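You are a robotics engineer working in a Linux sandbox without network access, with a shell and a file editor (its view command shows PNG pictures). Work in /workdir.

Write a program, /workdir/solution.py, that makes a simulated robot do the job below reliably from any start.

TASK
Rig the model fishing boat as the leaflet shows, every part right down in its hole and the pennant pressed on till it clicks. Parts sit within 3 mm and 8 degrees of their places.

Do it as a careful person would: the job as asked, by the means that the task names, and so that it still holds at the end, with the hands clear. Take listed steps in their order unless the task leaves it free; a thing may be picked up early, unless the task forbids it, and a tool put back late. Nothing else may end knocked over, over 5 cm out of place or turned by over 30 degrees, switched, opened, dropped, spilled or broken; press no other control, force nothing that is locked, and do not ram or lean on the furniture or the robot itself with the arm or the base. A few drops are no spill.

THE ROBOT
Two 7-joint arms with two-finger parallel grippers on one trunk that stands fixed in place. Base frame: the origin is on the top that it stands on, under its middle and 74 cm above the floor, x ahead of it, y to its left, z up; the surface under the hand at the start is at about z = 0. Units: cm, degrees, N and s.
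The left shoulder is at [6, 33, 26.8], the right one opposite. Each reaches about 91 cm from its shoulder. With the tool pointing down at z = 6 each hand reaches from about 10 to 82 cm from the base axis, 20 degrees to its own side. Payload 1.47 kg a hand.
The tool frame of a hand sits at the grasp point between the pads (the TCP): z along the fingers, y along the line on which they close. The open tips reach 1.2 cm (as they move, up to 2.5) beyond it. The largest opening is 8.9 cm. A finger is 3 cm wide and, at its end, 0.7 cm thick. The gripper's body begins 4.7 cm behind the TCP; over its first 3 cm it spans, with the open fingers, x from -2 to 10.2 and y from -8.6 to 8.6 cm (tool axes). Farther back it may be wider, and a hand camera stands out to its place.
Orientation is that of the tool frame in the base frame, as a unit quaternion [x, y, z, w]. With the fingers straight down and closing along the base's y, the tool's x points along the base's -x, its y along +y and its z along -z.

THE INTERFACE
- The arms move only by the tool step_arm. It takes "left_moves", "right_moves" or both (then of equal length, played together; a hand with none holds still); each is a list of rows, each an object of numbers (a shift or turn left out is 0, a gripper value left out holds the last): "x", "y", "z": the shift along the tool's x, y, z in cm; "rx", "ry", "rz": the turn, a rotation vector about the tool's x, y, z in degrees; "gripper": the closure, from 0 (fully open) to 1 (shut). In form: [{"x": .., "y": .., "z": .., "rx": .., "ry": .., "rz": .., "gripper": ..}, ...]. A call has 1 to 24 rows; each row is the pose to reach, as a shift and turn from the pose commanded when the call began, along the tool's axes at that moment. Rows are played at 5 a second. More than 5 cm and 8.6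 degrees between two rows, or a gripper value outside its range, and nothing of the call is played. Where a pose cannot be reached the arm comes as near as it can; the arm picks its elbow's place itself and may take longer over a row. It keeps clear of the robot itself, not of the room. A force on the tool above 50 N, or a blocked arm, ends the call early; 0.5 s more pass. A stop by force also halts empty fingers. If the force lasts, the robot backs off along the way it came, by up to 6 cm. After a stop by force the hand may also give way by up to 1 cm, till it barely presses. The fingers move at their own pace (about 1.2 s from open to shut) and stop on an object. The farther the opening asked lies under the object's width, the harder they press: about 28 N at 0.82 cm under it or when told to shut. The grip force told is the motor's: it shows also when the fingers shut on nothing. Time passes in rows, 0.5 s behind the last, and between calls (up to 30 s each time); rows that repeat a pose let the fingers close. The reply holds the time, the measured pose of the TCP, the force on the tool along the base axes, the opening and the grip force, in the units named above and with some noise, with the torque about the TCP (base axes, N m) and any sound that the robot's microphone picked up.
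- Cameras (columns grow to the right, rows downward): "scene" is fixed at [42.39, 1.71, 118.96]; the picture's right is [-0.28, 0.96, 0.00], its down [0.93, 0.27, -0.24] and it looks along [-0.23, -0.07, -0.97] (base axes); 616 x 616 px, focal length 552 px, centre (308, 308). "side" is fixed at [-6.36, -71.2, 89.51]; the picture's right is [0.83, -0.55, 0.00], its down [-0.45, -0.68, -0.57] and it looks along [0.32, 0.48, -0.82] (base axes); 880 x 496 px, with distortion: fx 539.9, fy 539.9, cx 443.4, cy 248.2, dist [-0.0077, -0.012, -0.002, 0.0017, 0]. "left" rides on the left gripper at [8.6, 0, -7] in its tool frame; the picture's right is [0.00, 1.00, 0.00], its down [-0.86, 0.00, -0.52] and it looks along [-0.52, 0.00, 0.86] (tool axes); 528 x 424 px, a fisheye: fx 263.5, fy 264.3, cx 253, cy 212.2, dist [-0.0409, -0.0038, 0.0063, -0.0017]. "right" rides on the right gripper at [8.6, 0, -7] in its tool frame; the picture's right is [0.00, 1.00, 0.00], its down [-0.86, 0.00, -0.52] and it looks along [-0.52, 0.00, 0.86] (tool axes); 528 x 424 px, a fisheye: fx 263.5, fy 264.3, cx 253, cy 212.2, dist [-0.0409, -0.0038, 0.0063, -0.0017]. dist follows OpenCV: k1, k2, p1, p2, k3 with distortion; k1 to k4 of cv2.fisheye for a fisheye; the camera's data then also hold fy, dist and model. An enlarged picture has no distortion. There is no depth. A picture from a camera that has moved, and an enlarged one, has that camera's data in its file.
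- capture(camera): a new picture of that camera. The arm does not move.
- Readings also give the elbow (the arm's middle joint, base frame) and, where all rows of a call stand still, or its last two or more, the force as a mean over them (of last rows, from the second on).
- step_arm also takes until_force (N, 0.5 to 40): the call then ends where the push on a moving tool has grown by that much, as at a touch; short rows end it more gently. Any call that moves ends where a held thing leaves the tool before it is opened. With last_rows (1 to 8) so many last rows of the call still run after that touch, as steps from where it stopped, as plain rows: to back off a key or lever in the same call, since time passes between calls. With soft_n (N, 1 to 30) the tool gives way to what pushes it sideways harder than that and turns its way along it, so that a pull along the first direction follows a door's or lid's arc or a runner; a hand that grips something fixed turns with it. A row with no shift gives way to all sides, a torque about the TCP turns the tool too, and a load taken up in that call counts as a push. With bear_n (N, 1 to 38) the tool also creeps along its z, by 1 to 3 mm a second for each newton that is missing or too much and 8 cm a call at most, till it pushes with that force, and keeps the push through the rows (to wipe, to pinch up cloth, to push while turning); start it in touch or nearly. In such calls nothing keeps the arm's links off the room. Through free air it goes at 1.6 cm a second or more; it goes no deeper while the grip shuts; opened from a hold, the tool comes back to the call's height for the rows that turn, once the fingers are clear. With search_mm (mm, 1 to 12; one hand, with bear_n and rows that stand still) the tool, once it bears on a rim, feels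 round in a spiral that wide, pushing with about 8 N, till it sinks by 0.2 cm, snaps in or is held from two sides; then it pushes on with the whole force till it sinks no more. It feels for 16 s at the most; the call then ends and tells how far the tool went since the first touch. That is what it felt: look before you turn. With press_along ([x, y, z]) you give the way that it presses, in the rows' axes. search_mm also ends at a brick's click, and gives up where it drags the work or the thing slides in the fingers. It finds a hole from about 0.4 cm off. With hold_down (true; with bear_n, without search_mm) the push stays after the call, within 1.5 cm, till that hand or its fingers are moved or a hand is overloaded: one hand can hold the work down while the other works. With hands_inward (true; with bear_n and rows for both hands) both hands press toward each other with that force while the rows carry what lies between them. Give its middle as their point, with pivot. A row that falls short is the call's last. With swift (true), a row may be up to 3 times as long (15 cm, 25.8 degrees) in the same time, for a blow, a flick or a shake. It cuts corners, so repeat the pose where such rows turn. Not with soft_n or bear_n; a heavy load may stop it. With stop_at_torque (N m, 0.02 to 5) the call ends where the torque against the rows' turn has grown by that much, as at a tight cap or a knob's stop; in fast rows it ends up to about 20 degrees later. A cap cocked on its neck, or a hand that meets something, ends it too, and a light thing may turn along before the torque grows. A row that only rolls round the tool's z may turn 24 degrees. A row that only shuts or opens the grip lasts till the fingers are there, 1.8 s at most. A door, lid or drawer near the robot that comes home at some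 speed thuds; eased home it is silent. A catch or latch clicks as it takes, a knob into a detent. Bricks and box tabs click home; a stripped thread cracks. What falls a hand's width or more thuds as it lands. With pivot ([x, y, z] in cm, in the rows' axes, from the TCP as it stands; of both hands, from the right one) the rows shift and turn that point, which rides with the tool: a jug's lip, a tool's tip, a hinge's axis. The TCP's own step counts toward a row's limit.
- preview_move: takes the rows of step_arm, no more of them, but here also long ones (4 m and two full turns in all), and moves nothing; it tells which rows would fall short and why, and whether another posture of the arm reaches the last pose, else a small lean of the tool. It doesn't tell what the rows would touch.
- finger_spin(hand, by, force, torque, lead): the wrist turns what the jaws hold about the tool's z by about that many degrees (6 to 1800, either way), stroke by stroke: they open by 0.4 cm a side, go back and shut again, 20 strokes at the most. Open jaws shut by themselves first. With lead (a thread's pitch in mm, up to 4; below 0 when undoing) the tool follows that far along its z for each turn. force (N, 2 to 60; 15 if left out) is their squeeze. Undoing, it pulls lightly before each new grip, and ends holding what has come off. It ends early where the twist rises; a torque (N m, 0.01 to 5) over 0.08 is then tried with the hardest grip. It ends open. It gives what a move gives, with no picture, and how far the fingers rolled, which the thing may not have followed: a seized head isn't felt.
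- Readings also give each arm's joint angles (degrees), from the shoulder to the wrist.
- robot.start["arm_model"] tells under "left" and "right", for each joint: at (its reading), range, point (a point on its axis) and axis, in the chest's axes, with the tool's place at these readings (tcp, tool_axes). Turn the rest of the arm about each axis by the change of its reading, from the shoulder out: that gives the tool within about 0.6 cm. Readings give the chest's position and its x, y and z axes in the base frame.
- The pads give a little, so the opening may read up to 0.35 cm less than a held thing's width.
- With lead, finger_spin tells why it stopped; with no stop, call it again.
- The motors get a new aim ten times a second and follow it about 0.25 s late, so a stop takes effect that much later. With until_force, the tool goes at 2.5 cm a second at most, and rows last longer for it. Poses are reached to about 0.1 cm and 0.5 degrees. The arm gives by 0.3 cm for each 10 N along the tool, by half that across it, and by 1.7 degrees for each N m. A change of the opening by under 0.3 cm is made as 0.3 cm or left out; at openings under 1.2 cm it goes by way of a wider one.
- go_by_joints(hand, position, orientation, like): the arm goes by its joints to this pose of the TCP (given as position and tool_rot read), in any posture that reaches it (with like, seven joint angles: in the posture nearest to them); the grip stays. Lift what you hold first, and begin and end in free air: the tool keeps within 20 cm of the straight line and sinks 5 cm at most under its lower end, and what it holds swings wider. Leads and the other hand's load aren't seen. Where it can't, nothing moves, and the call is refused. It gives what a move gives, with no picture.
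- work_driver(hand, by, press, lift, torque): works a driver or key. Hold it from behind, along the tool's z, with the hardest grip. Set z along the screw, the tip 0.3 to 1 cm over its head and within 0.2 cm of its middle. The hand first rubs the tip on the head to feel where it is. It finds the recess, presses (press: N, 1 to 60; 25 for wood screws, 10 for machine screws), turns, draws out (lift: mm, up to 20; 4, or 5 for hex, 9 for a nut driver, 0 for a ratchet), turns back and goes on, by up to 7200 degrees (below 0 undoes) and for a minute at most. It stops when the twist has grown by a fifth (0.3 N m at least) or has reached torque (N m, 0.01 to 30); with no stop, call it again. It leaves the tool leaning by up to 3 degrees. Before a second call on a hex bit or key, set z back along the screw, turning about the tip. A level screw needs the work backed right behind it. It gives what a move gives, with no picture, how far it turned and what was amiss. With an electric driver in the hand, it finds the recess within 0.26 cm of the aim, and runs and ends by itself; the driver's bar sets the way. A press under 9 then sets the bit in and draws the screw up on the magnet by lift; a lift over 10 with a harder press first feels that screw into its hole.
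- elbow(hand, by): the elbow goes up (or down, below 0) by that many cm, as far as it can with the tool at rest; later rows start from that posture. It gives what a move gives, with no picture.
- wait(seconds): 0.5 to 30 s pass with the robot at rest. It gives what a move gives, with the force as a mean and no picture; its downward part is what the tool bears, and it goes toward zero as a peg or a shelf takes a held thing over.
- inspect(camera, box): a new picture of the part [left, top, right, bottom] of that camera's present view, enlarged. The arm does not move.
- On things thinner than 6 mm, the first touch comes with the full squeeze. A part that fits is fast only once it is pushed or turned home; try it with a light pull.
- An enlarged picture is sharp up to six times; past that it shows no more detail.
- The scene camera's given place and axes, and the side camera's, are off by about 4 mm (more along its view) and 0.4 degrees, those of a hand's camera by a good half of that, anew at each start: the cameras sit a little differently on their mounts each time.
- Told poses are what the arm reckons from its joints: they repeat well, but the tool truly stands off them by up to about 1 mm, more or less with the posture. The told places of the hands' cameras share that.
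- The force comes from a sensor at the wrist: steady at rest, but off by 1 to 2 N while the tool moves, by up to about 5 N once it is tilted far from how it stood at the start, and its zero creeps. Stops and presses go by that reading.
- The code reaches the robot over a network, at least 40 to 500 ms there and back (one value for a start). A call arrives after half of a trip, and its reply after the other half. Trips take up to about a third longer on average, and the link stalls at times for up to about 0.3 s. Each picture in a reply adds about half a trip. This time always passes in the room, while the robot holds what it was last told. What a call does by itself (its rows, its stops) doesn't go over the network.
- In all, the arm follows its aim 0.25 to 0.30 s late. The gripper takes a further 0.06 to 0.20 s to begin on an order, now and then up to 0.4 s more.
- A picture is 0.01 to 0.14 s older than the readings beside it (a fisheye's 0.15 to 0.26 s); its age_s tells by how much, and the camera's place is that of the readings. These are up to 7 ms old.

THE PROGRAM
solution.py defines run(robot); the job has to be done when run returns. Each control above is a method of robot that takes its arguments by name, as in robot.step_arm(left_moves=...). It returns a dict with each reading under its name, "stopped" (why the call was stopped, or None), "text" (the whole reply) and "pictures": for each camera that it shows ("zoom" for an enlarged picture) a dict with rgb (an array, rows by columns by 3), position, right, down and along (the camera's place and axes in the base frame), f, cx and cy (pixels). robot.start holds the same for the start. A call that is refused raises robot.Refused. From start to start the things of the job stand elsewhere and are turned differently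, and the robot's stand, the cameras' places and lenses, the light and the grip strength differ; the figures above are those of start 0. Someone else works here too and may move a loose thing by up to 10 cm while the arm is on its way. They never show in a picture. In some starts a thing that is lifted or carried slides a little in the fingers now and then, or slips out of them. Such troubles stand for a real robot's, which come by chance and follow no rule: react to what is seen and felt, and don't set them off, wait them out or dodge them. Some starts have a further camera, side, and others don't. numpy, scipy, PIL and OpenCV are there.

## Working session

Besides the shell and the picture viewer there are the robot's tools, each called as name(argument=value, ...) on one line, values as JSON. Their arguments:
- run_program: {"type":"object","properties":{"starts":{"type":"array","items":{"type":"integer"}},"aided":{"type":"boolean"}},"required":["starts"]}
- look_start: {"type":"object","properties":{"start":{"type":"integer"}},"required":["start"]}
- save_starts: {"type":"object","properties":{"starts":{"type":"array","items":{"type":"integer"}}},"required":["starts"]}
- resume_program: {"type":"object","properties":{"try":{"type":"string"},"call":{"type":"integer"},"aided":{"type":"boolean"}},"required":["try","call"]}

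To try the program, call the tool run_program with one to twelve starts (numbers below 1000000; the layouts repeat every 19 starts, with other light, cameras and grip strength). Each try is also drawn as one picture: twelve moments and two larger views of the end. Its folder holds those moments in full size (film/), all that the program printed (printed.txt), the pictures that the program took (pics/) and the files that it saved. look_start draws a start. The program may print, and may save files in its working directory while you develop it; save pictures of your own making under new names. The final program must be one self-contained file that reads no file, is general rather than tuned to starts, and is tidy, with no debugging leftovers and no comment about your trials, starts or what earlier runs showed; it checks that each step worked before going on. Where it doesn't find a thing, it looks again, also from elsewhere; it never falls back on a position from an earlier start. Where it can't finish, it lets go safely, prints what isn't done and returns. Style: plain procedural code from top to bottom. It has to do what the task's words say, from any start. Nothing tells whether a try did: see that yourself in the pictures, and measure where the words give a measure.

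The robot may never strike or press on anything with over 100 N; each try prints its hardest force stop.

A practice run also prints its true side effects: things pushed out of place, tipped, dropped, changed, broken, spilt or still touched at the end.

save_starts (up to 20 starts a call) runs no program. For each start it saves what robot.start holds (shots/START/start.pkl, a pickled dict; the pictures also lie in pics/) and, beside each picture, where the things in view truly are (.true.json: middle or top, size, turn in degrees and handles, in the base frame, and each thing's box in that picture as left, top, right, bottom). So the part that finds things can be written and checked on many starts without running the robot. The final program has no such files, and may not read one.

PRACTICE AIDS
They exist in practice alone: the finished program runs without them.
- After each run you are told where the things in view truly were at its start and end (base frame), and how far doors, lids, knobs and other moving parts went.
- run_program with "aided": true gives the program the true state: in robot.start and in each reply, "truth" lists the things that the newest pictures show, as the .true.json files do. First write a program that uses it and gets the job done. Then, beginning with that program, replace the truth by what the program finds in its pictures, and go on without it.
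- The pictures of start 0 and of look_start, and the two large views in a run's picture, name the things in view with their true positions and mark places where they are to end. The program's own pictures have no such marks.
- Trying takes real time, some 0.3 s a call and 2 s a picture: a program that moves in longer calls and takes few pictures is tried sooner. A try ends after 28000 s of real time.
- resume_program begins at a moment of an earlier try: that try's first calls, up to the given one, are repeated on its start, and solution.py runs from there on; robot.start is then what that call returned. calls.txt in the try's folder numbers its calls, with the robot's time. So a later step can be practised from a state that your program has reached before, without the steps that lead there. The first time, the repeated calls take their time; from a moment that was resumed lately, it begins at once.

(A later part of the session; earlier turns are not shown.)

```bash
cd /workdir && ls && wc -l src/*.py && cat mk.sh && cat x/debug.py
```

```text
bm.py
bu.py
dev.py
ed.py
fm.py
fv.py
fz.py
lg.py
mk.sh
mon.py
pics
rs.py
runs
shots
sim.py
sm.py
sm.sh
solution.py
sq.sh
src
ss.sh
start0
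sv.py
t.py
t2.py
tp.py
tr.py
two.sh
v
x
  154 src/a_geometry.py
  205 src/b_models.py
  226 src/c_arms.py
  172 src/d_motion.py
  347 src/e_vision.py
  237 src/f_finding.py
  238 src/g_planning.py
  334 src/h_job.py
 1913 total
cd /workdir; (cat src/*.py; echo "TRACED=[n for n in 'install take insert locate confirm set_down press_home take_stock'.split() if n in globals()]"; cat x/debug.py $@) > solution.py


# ======== DEV ONLY
import pickle, time, traceback
np.set_printoptions(precision=2, suppress=True, linewidth=200)
DBG = dict(n=0, calls=0, t0=time.time(), raw=[])
def _draw(view, T):
    im = cv2.resize(view["rgb"], None, fx=1.5, fy=1.5, interpolation=cv2.INTER_CUBIC)
    for u in project(view, apply(T, outline(view, T)[0])):
        cv2.circle(im, tuple(np.round(u * 1.5 + .25).astype(int).tolist()), 1, (0, 255, 255), -1)
    return im
_rp = read_picture
def read_picture(hand, shot):
    p = _rp(hand, shot); p["rgb"] = shot["rgb"]; p["id"] = len(DBG["raw"]); DBG["raw"].append(0)
    small = {k: v for k, v in p.items() if k not in ("smooth", "slopes", "distances", "rgb")}
    small["jpg"] = cv2.imencode(".jpg", shot["rgb"][..., ::-1], [cv2.IMWRITE_JPEG_QUALITY, 97, cv2.IMWRITE_JPEG_SAMPLING_FACTOR, 0x111111])[1]
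    DBG["raw"][-1] = small
    return p
_vo = view_of
def view_of(picture, name, *a):
    return dict(_vo(picture, name, *a), name=name)
_fit = fit
FITS = []
def fit(views, T, frame, play):
    R, s = _fit(views, T, frame, play)
    d = inverse(frame) @ R @ inverse(T) @ frame
    print(f"  fit{len(FITS)} {views[0]['name']} p{[v['id'] for v in views]} sup {s:.2f} d {d[:3,3]} r {turn_vector(d[:3,:3]).round(1)}")
    FITS.append(dict(name=views[0]["name"], views=[(v["id"], v["screens"]) for v in views], T=T, frame=frame, play=play, R=R, s=s))
    return R, s
_search = search
def search(name, pictures, allowed, spots):
    r = _search(name, pictures, allowed, spots)
    print("  search", name, [p["id"] for p in pictures], [(round(float(s), 2), middle_of(name, T).round(1).tolist(), round(float(T[2, 2]), 1)) for s, T in r[:3]])
    return r
class _Spy:
    def __init__(s, r): s._r = r; s.start = r.start; s.Refused = r.Refused
    def __getattr__(s, k):
        f = getattr(s._r, k)
        def g(**kw):
            DBG["calls"] += 1
            try: r = f(**kw)
            except s.Refused as e:
                print("  REFUSED", k, e); raise
            if k != "inspect":
                h = kw.get("hand") or ("left" if "left_moves" in kw else "right")
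                snd = [l for l in r["text"].split("\n") if "heard" in l.lower() or "click" in l.lower() or "thud" in l.lower() or "short" in l.lower() or "search" in l.lower()]
                print(f"  #{DBG['calls']} t{r['clock']:.0f} {k[:4]} {h[0]} {r[h+'_position']} F{r[h+'_wrist_force']} w{r[h+'_grip_width']}", {a: b for a, b in kw.items() if np.isscalar(b) and a != 'hand'} or "", (r["stopped"] or "").replace("the force on the tool changed by as much as was asked","FORCE")[:70].split(";")[0], snd or "")
            return r
        return g
def _trace(fn):
    def g(*a, **k):
        print(">", fn.__name__, *[x for x in a if isinstance(x, str)], f"[{time.time()-DBG['t0']:.0f}s]")
        STATES[DBG["calls"]] = pickle.dumps((dict(places), {k: v for k, v in now.items() if k not in ("robot", "refusals")}))
        if time.process_time() > CPU_LIMIT: raise RuntimeError("cpu limit")
        return fn(*a, **k)
    return g
CPU_LIMIT = 800
STATES = {}
for _n in TRACED: globals()[_n] = _trace(globals()[_n])
_run = run
def run(robot):
    try: _run(_Spy(robot))
    except Exception: traceback.print_exc(file=__import__("sys").stdout)
    pickle.dump(dict(raw=DBG["raw"], fits=FITS, states=STATES), open("log.pkl", "wb"))
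    print(f"END {time.time()-DBG['t0']:.0f}s cpu {time.process_time():.0f}", "\n" * 3000)
_tk0 = take
_push = push
def push(hand, seat, force):
    a = inverse(seat) @ held_pose(hand); h = _push(hand, seat, force); off = inverse(seat) @ held_pose(hand)
    print("  OFF", force, a[:2, 3], off[:3, 3], turn_vector(off[:3, :3]).round(1)); return h
_cs = check_seated
def check_seated(hand, name):
    _cs(hand, name); off = inverse(nearest_seat(name, places[name])) @ places[name]
    print("  SEAT", name, is_home(name), off[:3, 3], turn_vector(off[:3, :3]).round(1))
_cm = closer_match
def closer_match(hand, name, T, resting):
    s, R = _cm(hand, name, T, resting); print("  CLOSER", name, resting, f"p{len(DBG['raw'])-1}", round(s, 2), R[:3, 3], R[2, :3]); return s, R

def take(name, p):
    H = inverse(p["pick"]["hold"]); ln = lambda T: round(float(np.degrees(np.arccos(np.clip(-T[2, 2], -1, 1)))))
    print("  PLAN", name, p["hand"], round(p["cost"], 1), "PASS" * bool(holder()), "lean", ln(p["pick"]["part"] @ H), ln(p["put"]["part"] @ H) if p["put"] else "-", "w", p["width"], "tcp", H[:3, 3], "x", H[:3, 0], "to", [0, 0, 9])
    return _tk0(name, p)
```

```bash
cd /workdir && cat src/h_job.py
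```

```text
# ---------------------------------------------------------------- measuring


def is_long(name):
    return bool(SHAPES[kind(name)]["radius"] > 6)


def measure(name, guess, pictures, point, play, *wider_plays):
    """Match a standing thing anew, trusting the last picture most; its play is about the point, in base axes."""
    views = [view_of(picture, name) for picture in pictures]
    T, support = widening_fit(views, guess, pose(point), play, wider_plays)
    if support < SURE:
        now["lost"][name] = guess
        raise Trouble(f"the {name} is not where it should be")
    note_place(name, refine(views[-1:], T, pose(point), (0.06, 0.06, 0.01, 0.001, 0.001, 0.002))[0])


def measure_seat(name, pictures):
    """Match anew the hull or, for the part that goes on top of it, the mast."""
    if SEATS[name][0] == "mainsail":
        foot = seats_of("mainsail")[0][:3, 3]
        measure("mainsail", pose(foot, places["mainsail"][:3, :3]), pictures, foot, (0.2, 0.2, 0.1, 0.02, 0.02, 0.04))
    else:
        T = places["hull"]
        level = pose(T[:3, 3] * (1, 1, 0), turn(EZ, np.degrees(np.arctan2(T[1, 0], T[0, 0])))) @ rest_poses("hull")[0]
        measure("hull", level, pictures, seats_of(name)[0][:3, 3], (0.3, 0.3, 0.12, 0.001, 0.001, 0.02))


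def portraits(hand):
    """A picture of the held part and, if it is long, one of its foot."""
    name, T = now[hand]["holds"], held_pose(hand)
    return [snap(hand, corners_of(name, T), 6)] + [snap(hand, T[:3, 3], 8) for _ in range(is_long(name))]


def bring_helper(hand, name, T):
    """Bring the other hand's camera to where it shows much of the part at T, and not as this hand's does."""
    body, target = SHAPES[kind(name)], middle_of(name, T)
    ways = lathe([(0.92, 0.4), (0.75, 0.66)], sides=12)
    ways = ways[ways @ unit((now[hand]["tool"] @ CAMERA - T)[:3, 3]) < 0.65]
    eyes = target + (27 + body["radius"]) * ways
    dots, normals = apply(T, body["dots"][:300]), body["dot_normals"][:300] @ T[:3, :3].T
    things = {**places, **gripper_poses(hand)}
    shown = np.array([(normals @ way).clip(0) @ (first_hits(dict(camera=pose(eye)), things, dots)[0] > 0.99)
                      for eye, way in zip(eyes, ways)])
    for share in (0.7, 0.35):
        if is_parked(OTHER[hand]):
            attempt(look_from, eyes[shown >= share * shown.max()], target, [OTHER[hand]], False)


def side_pictures(hand, name, T):
    """The part at T as the other hand sees it, if that stands by, squared with where it shows the boat."""
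    if is_parked(OTHER[hand]):
        return []
    mark, point = "mainsail" if name == "pennant" else "hull", seats_of(name)[0][:3, 3]
    picture = snap(OTHER[hand], np.vstack([corners_of(name, T), point + box(12, 12, (-3, 0))]))
    seen, support = fit([view_of(picture, mark)], places[mark], pose(point), (0.25, 0.25, 0.25, 0.003, 0.003, 0.003))
    picture["camera"] = places[mark] @ inverse(seen) @ picture["camera"]
    return [picture] if support > SURE else []


def measure_hold(hand, hold):
    """See how the part lies in the fingers; it must not have slid from the hold that the plan counts on."""
    arm = now[hand]
    name = arm["holds"]
    views = [view_of(picture, name) for picture in portraits(hand) + side_pictures(hand, name, held_pose(hand))]
    pads = arm["tool"] @ pose((0, 0, tip_reach(arm["width"]) - 1))
    slides = np.outer((0.7, 1, 1, 2, 3, 1), (0.4, 0.04, 0.4, 0.015, 0.15, 0.06))
    T, support = widening_fit(views, arm["tool"] @ hold, pads, (0.2, 0.06, 0.2, 0.01, 0.02, 0.03), slides)
    arm["sure"] = support > SURE
    arm["hold"] = inverse(arm["tool"]) @ T
    if not arm["sure"] or not is_near(inverse(arm["hold"]), inverse(hold), 0.4, 4):
        raise Trouble(f"the {name} has slid in the fingers")


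def check_seated(hand, name):
    """Draw back from a part that should now sit in its place, and see how it does."""
    seat = nearest_seat(name, places[name])
    around = np.vstack([corners_of(name, seat), seat[:3, 3] + box(10, 10, 0)])
    pictures = [snap(hand, around)]
    back_off(hand)
    pictures.append(snap(hand, around))
    measure_seat(name, pictures)
    seat = nearest_seat(name, seat)
    pictures += side_pictures(hand, name, seat)
    measure(name, seat, pictures, seat[:3, 3], (0.05, 0.05, 0.05, 0.03, 0.03, 0.06), (0.2, 0.2, 0.8, 0.06, 0.06, 0.1))


# ---------------------------------------------------------------- taking and fitting parts

# Where a part is tried in turn, toward the camera and across that way, from where its seat is seen.
NUDGES = 0.14 * np.array([(0, 0), (0, 0), (1, 0), (-1, 0), (0, 1), (0, -1), (2, 0), (-2, 0),
                          (1, 1), (-1, -1), (1, -1), (-1, 1), (3, 0), (-3, 0)])


def glide(hand, goal, force=6):
    """Move straight to the goal through what should be free air."""
    stopped = move(hand, goal, 0.5, until_force=force)["stopped"]
    if not is_near(now[hand]["tool"], goal, 0.3, 2):
        raise Trouble(f"the {hand} hand has met something" if stopped else f"the {hand} hand has fallen short")


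def back_off(hand):
    """Draw the hand out into free air: upward with a load, else along its fingers."""
    arm, other, balls = now[hand], OTHER[hand], tool_balls(hand)
    room = room_without(**{now[other]["holds"]: held_pose(other), **gripper_poses(other)} if holder() == other else {})
    direction, wanted = (EZ, 4) if arm["holds"] else (-arm["tool"][:3, 2], 2.5)
    if hand_gaps(room, arm["tool"][None], balls, 3)[0] < 2:
        goal = leg(arm["tool"], direction, lambda poses: hand_gaps(room, poses, balls, wanted), wanted)[-1]
        check_arrival(hand, move(hand, goal, 0.5, until_force=20))


def take(name, plan):
    """Look at the part on the way in, grip it, and lift it clear or have the other hand let go of it."""
    hand, expected, grip = plan["hand"], places[name], inverse(plan["pick"]["hold"])
    arm = now[hand]
    rise, lean = (0.08, 0.004) if abs(expected[2, :3]).max() > 0.9999 else (0.2, 0.06)
    if in_slot(name) and SLOTS[name][0] == "sail_rack":
        rise, lean = 0.08, 0.03
    set_opening(hand, plan["width"] + plan["slack"])
    go(hand, plan["pick"]["back"])
    pictures = []
    for _ in range(2):
        pictures.append(snap(hand, corners_of(name), 6))
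        measure(name, expected, pictures, expected[:3, 3], (0.4, 0.4, rise, lean, lean, 0.1))
        if not is_near(places[name], expected, 1, 10):
            now["lost"][name] = places[name]
            raise Trouble(f"the {name} has moved")
        if not is_near(arm["tool"], places[name] @ grip, 0.15, 1.5):
            glide(hand, places[name] @ grip)
    set_opening(hand, 0)
    if abs(arm["width"] - plan["width"]) > 0.4:
        set_opening(hand, max(arm["width"], plan["width"]) + RELEASE)
        now["lost"][name] = places[name]
        raise Trouble(f"the fingers have not got the {name}")
    giver, now["heard"] = holder(), ""
    arm.update(holds=name, hold=inverse(arm["tool"]) @ places.pop(name), bite=arm["width"],
               sure=True, to_seat=bool(plan["put"]))
    if giver:
        now[giver].update(holds=None, hold=None)
        set_opening(giver, now[giver]["width"] + RELEASE)
    back_off(giver or hand)


def let_go(hand):
    arm = now[hand]
    places[arm["holds"]] = held_pose(hand)
    arm.update(holds=None, hold=None)
    set_opening(hand, arm["width"] + RELEASE)


def set_down(hand, put):
    """Lower the held part onto the table until it touches, and leave it there."""
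    arm = now[hand]
    name = arm["holds"]
    go(hand, put["up"])
    if arm["sure"]:
        measure_hold(hand, put["hold"])
        glide(hand, shifted(put["part"], EZ) @ inverse(arm["hold"]))
    move(hand, shifted(put["part"], -1.4 * EZ) @ inverse(arm["hold"]), 0.1, until_force=3)
    let_go(hand)
    now["lost"][name] = places[name]
    back_off(hand)


def hover(hand, goal):
    """Bring the held part exactly to the goal; the arm ignores tiny steps, so each correction bobs."""
    glide(hand, goal @ inverse(now[hand]["hold"]))
    for bob in (0.15, 0):
        miss = goal[:3, 3] - held_pose(hand)[:3, 3]
        if np.hypot(*miss[:2]) > 0.06:
            glide(hand, shifted(now[hand]["tool"], miss + bob * EZ))


def push(hand, seat, force):
    """Push the held part along the seat's axis till it meets that force; gives its height over the seat."""
    depth = (inverse(seat) @ held_pose(hand))[2, 3] + 0.3 + 0.04 * force
    move(hand, shifted(now[hand]["tool"], -depth * seat[:3, 2]), 0.1, until_force=force)
    return (inverse(seat) @ held_pose(hand))[2, 3]


def insert(hand, put):
    """Line the held part up with its seat by sight, push it right down and let it go."""
    arm = now[hand]
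    name = arm["holds"]
    stroke = STROKES[kind(name)]

    def seat(height=0.0):
        return nearest_seat(name, put["part"]) @ pose(height * EZ)

    deep_enough = put["part"][2, 3] - seat()[2, 3] + 0.35
    go(hand, put["up"])
    measure_hold(hand, put["hold"])
    far = snap(hand, seat()[:3, 3], 18)
    measure_seat(name, [far])
    if not is_near(seat(), put["part"], 1.2, 6):
        raise Trouble("the boat has moved")
    above = seat(held_pose(hand)[2, 3] - seat()[2, 3]) @ inverse(arm["hold"])
    if not is_near(arm["tool"], above, 0.25, 1.5):
        glide(hand, above)
    for tries, (toward, across) in enumerate(NUDGES):
        glide(hand, seat(stroke + 1.5) @ inverse(arm["hold"]))
        if tries == (0 if is_long(name) else 1):
            bring_helper(hand, name, held_pose(hand))
        near = snap(hand, seat()[:3, 3], 14)
        measure_seat(name, [snap(hand, seat()[:3, 3], 28) if tries else far, near])
        measure_hold(hand, put["hold"])
        way = unit((near["camera"] - seat())[:3, 3] * (1, 1, 0))
        hover(hand, shifted(seat(stroke + 0.25), toward * way + across * np.cross(EZ, way)))
        height = push(hand, seat(), 8)
        if 0.2 < height < stroke - 0.35:
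            height = push(hand, seat(), 11)
        if height < deep_enough:
            measure_hold(hand, put["hold"])
            let_go(hand)
            check_seated(hand, name)
            return
    arm["to_seat"] = False
    raise Trouble(f"the {name} does not find its seat")


def press_home(name):
    """Press on the part with the tips of the shut fingers, harder and harder, until it clicks."""
    hand, put = plan_press(name)
    set_opening(hand, 0)
    go(hand, put["back"])
    point = put["part"][:3, 3]
    measure(name, put["part"], [snap(hand, corners_of(name), 6)], point, (0.3, 0.3, 0.03, 0.004, 0.004, 0.03))
    touch = places[name] @ inverse(put["hold"])
    glide(hand, shifted(touch, 0.8 * EZ))
    move(hand, shifted(touch, -0.6 * EZ), 0.1, until_force=3)
    for _ in range(30):
        if has_clicked() or now[hand]["force"][2] > 41 or now[hand]["tool"][2, 3] < touch[2, 3] - 0.9:
            break
        move(hand, shifted(now[hand]["tool"], -0.18 * EZ), 0.1)
    move(hand, shifted(now[hand]["tool"], 3 * EZ), 0.3)
    check_seated(hand, name)


def has_clicked():
    return "snap" in now["heard"] or "click" in now["heard"]


def carry(name, plan):
    take(name, plan)
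    if plan["put"]:
        insert(plan["hand"], plan["put"])


def move_on(hand):
    """Take a held part to its seat, or far enough in to drop home; failing that, to where it can be gripped anew."""
    arm = now[hand]
    name = arm["holds"]
    seats = seats_of(name) if arm["sure"] and arm["to_seat"] else []
    upright = [rest for rest in rest_poses(name) if rest[2, 2] > 0.9]
    if put := best_station(hand, seats) or best_station(hand, [shifted(T, 0.4 * EZ) for T in seats]):
        insert(hand, put)
    elif put := best_station(hand, resting_places(name, upright)):
        set_down(hand, put)
    elif plan := arm["sure"] and plan_pass(hand):
        go(hand, plan["offer"])
        measure_hold(hand, arm["hold"])
        places[name] = held_pose(hand)
        carry(name, plan)
    else:
        set_down(hand, plan_rest(hand))


def install(name):
    """Bring one part to its seat, going on from wherever a trouble leaves it."""
    troubles = []
    while now["lost"] or not is_home(name) or name == "pennant" and not has_clicked():
        if len(troubles) > 24 or len(troubles) > 4 and len(set(troubles[-5:])) == 1:
            raise Trouble(f"the {name} would not go in")
        troubles.append(attempt(next_step, name))
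        for hand in HANDS:
            now[hand]["tried"].append(now[hand]["tool"])
    for hand in HANDS:
        now[hand]["tried"].clear()
    now["seated"].append(name)


def next_step(name):
    if holder():
        places.pop(name, None)
        now["lost"].pop(name, None)
    for hand in sorted(HANDS, key=lambda hand: hand == holder()):
        back_off(hand)
    for thing in list(now["lost"]):
        locate(thing)
        del now["lost"][thing]
    if holder():
        move_on(holder())
    elif not is_home(name):
        carry(name, plan_way(name))
    elif name == "pennant" and not has_clicked():
        press_home(name)


def attempt(action, *arguments):
    """Do the action; tells what went wrong, if anything did."""
    try:
        action(*arguments)
    except (Trouble, now["robot"].Refused) as trouble:
        print(f"Trouble: {trouble}.")
        return str(trouble)
    return None


def withdraw(hand):
    """Put down what the hand still holds and take it clear of the work."""
    back_off(hand)
    if now[hand]["holds"]:
        set_down(hand, plan_rest(hand))
    park(hand)


def rig():
    for hand in HANDS:
        tool = now[hand]["tool"]
        move(hand, shifted(tool, max(0, 40 - tool[2, 3]) * EZ), 4)
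    take_stock()
    for name in SEATS:
        if name in FITTINGS:
            now["lost"][name] = places[name]
        install(name)


def run(robot):
    begin(robot)
    attempt(rig)
    for hand in HANDS * 3:
        attempt(withdraw, hand)
    missing = [name for name in SEATS if name not in now["seated"]]
    print(f"Not done: {', '.join(missing)}." if missing else "The boat is rigged.")
```

```bash
cd /workdir && cat src/g_planning.py
```

```text
# ---------------------------------------------------------------- choosing grips

# How far the tips pass the grip point, and how far that point lies off the middle of the pads.
BITES = np.array([(depth, aside) for depth in (1.7, 1.1, 0.75, 0.45, 0.25) for aside in (0, -0.5, 0.5, -1, 1)])
SLACKS, RELEASE = np.array([1.8, 0.9]), 0.9    # how much wider than the part the fingers open to take it and let it go
BITE_COSTS = 0.35 / BITES[:, 0] + 0.5 * BITES[:, 1] ** 2 + 0.6 / SLACKS[:, None] - 0.5
MEETINGS = ((32, 0, 33), (22, 0, 33), (42, 0, 33), (32, 0, 42))    # where one hand may pass a part to the other


def hand_gaps(room, poses, balls, enough):
    """For each pose of the tool, the least gap between these balls of it and the room."""
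    centres = balls[:, :3] @ poses[:, :3, :3].transpose(0, 2, 1) + poses[:, None, :3, 3]
    return room_gaps(room, centres, balls[:, 3], enough)


@functools.cache
def room_of(name):
    """The part alone, as something to keep off."""
    return dict(tree=cKDTree(SHAPES[kind(name)]["crust"]), floor=-np.inf)


@functools.cache
def grip_families(name, to_seat):
    """Each way to turn the tool for a grip: its width, and for each bite the tool's pose on the part and its costs."""
    grips = GRIPS[kind(name)]
    if not to_seat:
        grips = HANDLES[kind(name)] + [(*grip[:3], 3) for grip in grips]
    families = []
    for point, lines, width, cost in grips:
        for axes in (line @ turn(EY, lean) for line in lines for lean in range(0, 360, 15)):
            poses = np.array([pose(point + axes @ (aside, 0, depth - tip_reach(width)), axes)
                              for depth, aside in BITES])
            shut = hand_gaps(room_of(name), poses, fine_hand(width) + (0, 0, 0.2, 0), 0.3)
            gaps = [np.minimum(shut, hand_gaps(room_of(name), poses, fine_hand(width + slack), 0.1))
                    for slack in SLACKS]
            costs = np.where((shut < 0.15) & (np.array(gaps) > -0.08), cost + BITE_COSTS, np.inf)
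            if np.isfinite(costs.min()):
                families.append(dict(width=width, axes=axes, poses=poses, costs=costs))
    return families


def lean_cost(axes, steepest):
    """How unwelcome it is to lean the tool so; the camera may look down at most that far from upright."""
    lean = np.degrees(np.arccos(np.clip(-axes[2, 2], -1, 1)))
    slant = np.degrees(np.arccos(np.clip(axes[2] @ (0.6, 0, -0.8), -1, 1)))
    return np.inf if lean > 95 or slant > steepest else (lean / 65) ** 2 + 0.5 * (slant / steepest) ** 2


def leg(T, direction, gaps_at, wanted):
    """Tool poses from T in that direction, until gaps_at tells of the gap wanted or of the best there is."""
    poses = np.array([shifted(T, direction * distance) for distance in np.arange(1.5, 26, 1.5)])
    gaps = gaps_at(poses)
    return poses[:max(3, 1 + np.argmax(gaps >= min(wanted, gaps.max())))]


def station(hand, name, T, hold, opening, room):
    """How the arm stands with the part at T, backs off empty and rises loaded; None if it cannot."""
    tool = T @ inverse(hold)
    rough, other_arm = rough_hand(opening), room.get("other_arm", standing_arm(OTHER[hand], PARKED))

    def arm_costs(postures):
        centres, radii = arm_balls(hand, postures, rough)
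        links = slice(FOREARM.start, len(LINK_BALLS))
        gaps = np.minimum(room_gaps(room, centres[:, links], radii[links]), robot_gaps(hand, centres, radii, other_arm))
        return np.where(gaps > 1.2, strain(postures) + 0.1 * (4.5 - gaps).clip(0) ** 2, np.inf)

    postures = postures_for(hand, tool)
    costs = arm_costs(postures) if len(postures) else np.array([np.inf])
    if np.isinf(costs.min()):
        return None
    back = leg(tool, -tool[:3, 2], lambda poses: np.minimum(
        hand_gaps(room, poses, rough, 2.5), hand_gaps(room_of(name), inverse(T) @ poses, rough, 2.5)), 2.5)
    up = leg(tool, EZ, lambda poses: hand_gaps(room, poses, np.vstack([rough, load_balls(name, hold)]), 4), 4)
    if hand_gaps(room, np.vstack([back, up]), fine_hand(opening), 0.3).min() < 0.1:
        return None
    for choice in np.argsort(costs)[:min(8, np.isfinite(costs).sum())]:
        ways = follow(hand, postures[choice], back), follow(hand, postures[choice], up)
        if ways[0] is not None and ways[1] is not None:
            cost = max(costs[choice], arm_costs(np.vstack(ways)).max())
            if np.isfinite(cost):
                return dict(cost=cost, part=T, hold=hold, back=ways[0][-1], up=ways[1][-1])
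    return None


def repeats(hand, end):
    """How many steps with this part have ended short of its seat with the tool about as at this end of a carry."""
    return sum(is_near(end["part"] @ inverse(end["hold"]), T, 12, 25) for T in now[hand]["tried"])


def plan_carry(name, start, seats, hands, room):
    """The best hand, grip and postures that take the part from the start to one of the seats.

    With no seats, it is only to be picked up. The cost is infinite where there is no way.
    """
    families, ends = grip_families(kind(name), bool(seats)), [start, *seats]
    leans = np.array([[lean_cost(T[:3, :3] @ family["axes"], 55 if end else 72) for end, T in enumerate(ends)]
                      for family in families])
    leans = leans[:, :1] + (leans[:, 1:] if seats else 0)
    floors = leans + [[family["costs"].min()] for family in families]

    @functools.cache
    def crowding(family, end, slack):
        shut, opened = (fine_hand(families[family]["width"] + extra) for extra in (0, slack))
        gaps = hand_gaps(room, ends[end] @ families[family]["poses"], np.vstack([shut[shut[:, 2] > 1.5], opened]), 0.35)
        return np.where(gaps > 0.08, 20 * (0.35 - gaps) ** 2, np.inf)

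    @functools.cache
    def stand(hand, family, bite, end, slack):
        hold, opening = inverse(families[family]["poses"][bite]), families[family]["width"] + slack
        return station(hand, name, ends[end], hold, opening, room)

    best, patience = dict(cost=np.inf, hand=hands[0]), 25
    for family, goal in zip(*np.unravel_index(np.argsort(floors, axis=None), floors.shape)):
        if floors[family, goal] + 0.4 >= best["cost"] or patience <= 0:
            break
        costs = families[family]["costs"] + leans[family, goal] + [crowding(family, 0, slack) for slack in SLACKS]
        if seats and np.isfinite(costs.min()):
            costs += crowding(family, goal + 1, RELEASE)
        if costs.min() + 0.3 >= best["cost"]:
            continue
        wide, bite = np.unravel_index(costs.argmin(), costs.shape)
        patience -= np.isfinite(best["cost"])
        for hand in hands:
            pick = stand(hand, family, bite, 0, SLACKS[wide])
            put = pick and seats and stand(hand, family, bite, goal + 1, RELEASE)
            cost = costs.min() + sum(end["cost"] + repeats(hand, end) for end in (pick, put) if end)
            if (put if seats else pick) and cost < best["cost"]:
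                best = dict(cost=cost, hand=hand, pick=pick, put=put, width=families[family]["width"],
                            slack=SLACKS[wide])
    return best


def resting_places(name, rests):
    """Poses of the part in these ways of resting, turned every way, on the freest spots of the table."""
    crusts = np.vstack([apply(T, SHAPES[kind(other)]["crust"]) for other, T in places.items() if other != name])
    spots = np.mgrid[22:56:2, -50:60:2].reshape(2, -1).T
    merits = cKDTree(crusts[:, :2]).query(spots)[0].clip(0, 12) - 0.04 * np.linalg.norm(spots - (38, 0), axis=1)
    poses = []
    for _ in range(2):
        best = spots[merits.argmax()]
        merits[np.linalg.norm(spots - best, axis=1) < 15] = -np.inf
        for rest in rests:
            twins = len(same_turns(name, 45)) if abs(rest[2, 2]) > 0.99 and kind(name) not in ROUND else 1
            poses += [pose(np.r_[best, 0], turn(EZ, yaw)) @ rest for yaw in range(0, 360 // twins, 45 // twins)]
    return poses


def plan_way(name):
    """The carry to the part's seat or, where that is awkward, a way to pick it up for the other hand."""
    room, seats = room_without(name), seats_of(name)
    plans = [plan_carry(name, places[name], seats, HANDS, room)]
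    if plans[0]["cost"] > 5:
        for hand in HANDS:
            plans.append(plan_carry(name, places[name], [], [hand], room))
            plans[-1]["cost"] += 3 + min(plan_carry(name, seats[0], seats[:1], [OTHER[hand]], room)["cost"] / 2, 8)
    plan = min(plans, key=lambda plan: plan["cost"])
    if np.isinf(plan["cost"]):
        now["lost"][name] = places[name]
        raise Trouble(f"no grip reaches the {name}")
    return plan


def offer_posture(giver, axes):
    """An easy posture that holds the part out with the tool turned so and lets the hand draw back, or None."""
    arm, room, other_arm = now[giver], room_without(), standing_arm(OTHER[giver], PARKED)
    grip_point = apply(arm["hold"], GRIPS[kind(arm["holds"])][-1][0])
    for point in MEETINGS:
        tool = pose(point - axes @ grip_point, axes)
        for posture in sorted(postures_for(giver, tool), key=strain)[:24:6]:
            way = follow(giver, posture, [tool @ pose(-back * EZ) for back in range(0, 13, 3)])
            if way is not None and free_gaps(giver, way, tool_balls(giver), room, other_arm).min() > 3:
                return posture
    return None


def plan_pass(giver):
    """The other hand's carry from this one, to the seat if it can, with the posture that offers the part; or None."""
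    name, hold = now[giver]["holds"], now[giver]["hold"]
    postures = [offer_posture(giver, turn(EZ, yaw * MIRROR[giver][1]) @ turn(EY, tilt) @ turn(EZ, roll))
                for yaw, tilt in ((90, 90), (45, 90), (90, 135), (70, 60)) for roll in range(0, 360, 45)]
    offers = [(tool_at(giver, posture), posture) for posture in postures if posture is not None]
    offers.sort(key=lambda offer: -(offer[0] @ hold)[2, 2])
    best = dict(cost=np.inf)
    for seats in (seats_of(name), []):
        for number, (tool, posture) in enumerate(offers):
            room = room_without(**gripper_poses(giver, tool) | gripper_poses(giver, tool, RELEASE))
            balls = standing_arm(giver, posture)
            plan = plan_carry(name, tool @ hold, seats, [OTHER[giver]], dict(room, other_arm=balls[balls[:, 3] > 2]))
            best = min(best, dict(plan, offer=posture), key=lambda plan: plan["cost"])
            if best["cost"] < 2.5 + 0.12 * number:
                break
        if np.isfinite(best["cost"]):
            return best
    return None


def best_station(hand, goals):
    """The best way to bring the part, as it is held now, to one of the goals, or None."""
    arm, room = now[hand], room_without()
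    opening = arm["width"] + RELEASE
    best, least = None, np.inf
    for T in goals:
        tool = T @ inverse(arm["hold"])
        lean, gap = lean_cost(tool[:3, :3], 75), hand_gaps(room, tool[None], fine_hand(opening), 0.3)[0]
        put = gap > 0.05 and lean < least and station(hand, arm["holds"], T, arm["hold"], opening, room)
        if put and lean + put["cost"] < least:
            best, least = put, lean + put["cost"]
    return best


def plan_rest(hand):
    """How to put the held part on the table, as it would rest there or else as it is held."""
    name, axes = now[hand]["holds"], held_pose(hand)[:3, :3]
    corners = corners_of(name, pose(axes=axes))
    as_held = pose(-np.r_[corners.mean(0)[:2], corners[:, 2].min()], axes)
    for rests in (rest_poses(name), [as_held, shifted(as_held, EZ)]):
        put = best_station(hand, resting_places(name, rests))
        if put:
            return put
    raise Trouble(f"the {name} cannot be put anywhere as it is held")


def plan_press(name):
    """The hand and its postures for pressing on top of a part with shut fingers."""
    room, top = room_without(name), SHAPES[name]["corners"][:, 2].max()
    choices = []
    for lean in (0, -15, 15):
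        for hand in HANDS:
            for yaw in range(0, 360, 30):
                tips = pose(top * EZ, turn(EZ, yaw) @ turn(EY, 180 + lean))
                put = station(hand, name, places[name], inverse(tips @ pose(-tip_reach(0) * EZ)), 0, room)
                if put:
                    choices.append((put["cost"] + abs(put["back"] - now[hand]["posture"]).mean() / 30, hand, put))
        if choices:
            return min(choices, key=lambda choice: choice[0])[1:]
    raise Trouble(f"no hand reaches the top of the {name}")
```

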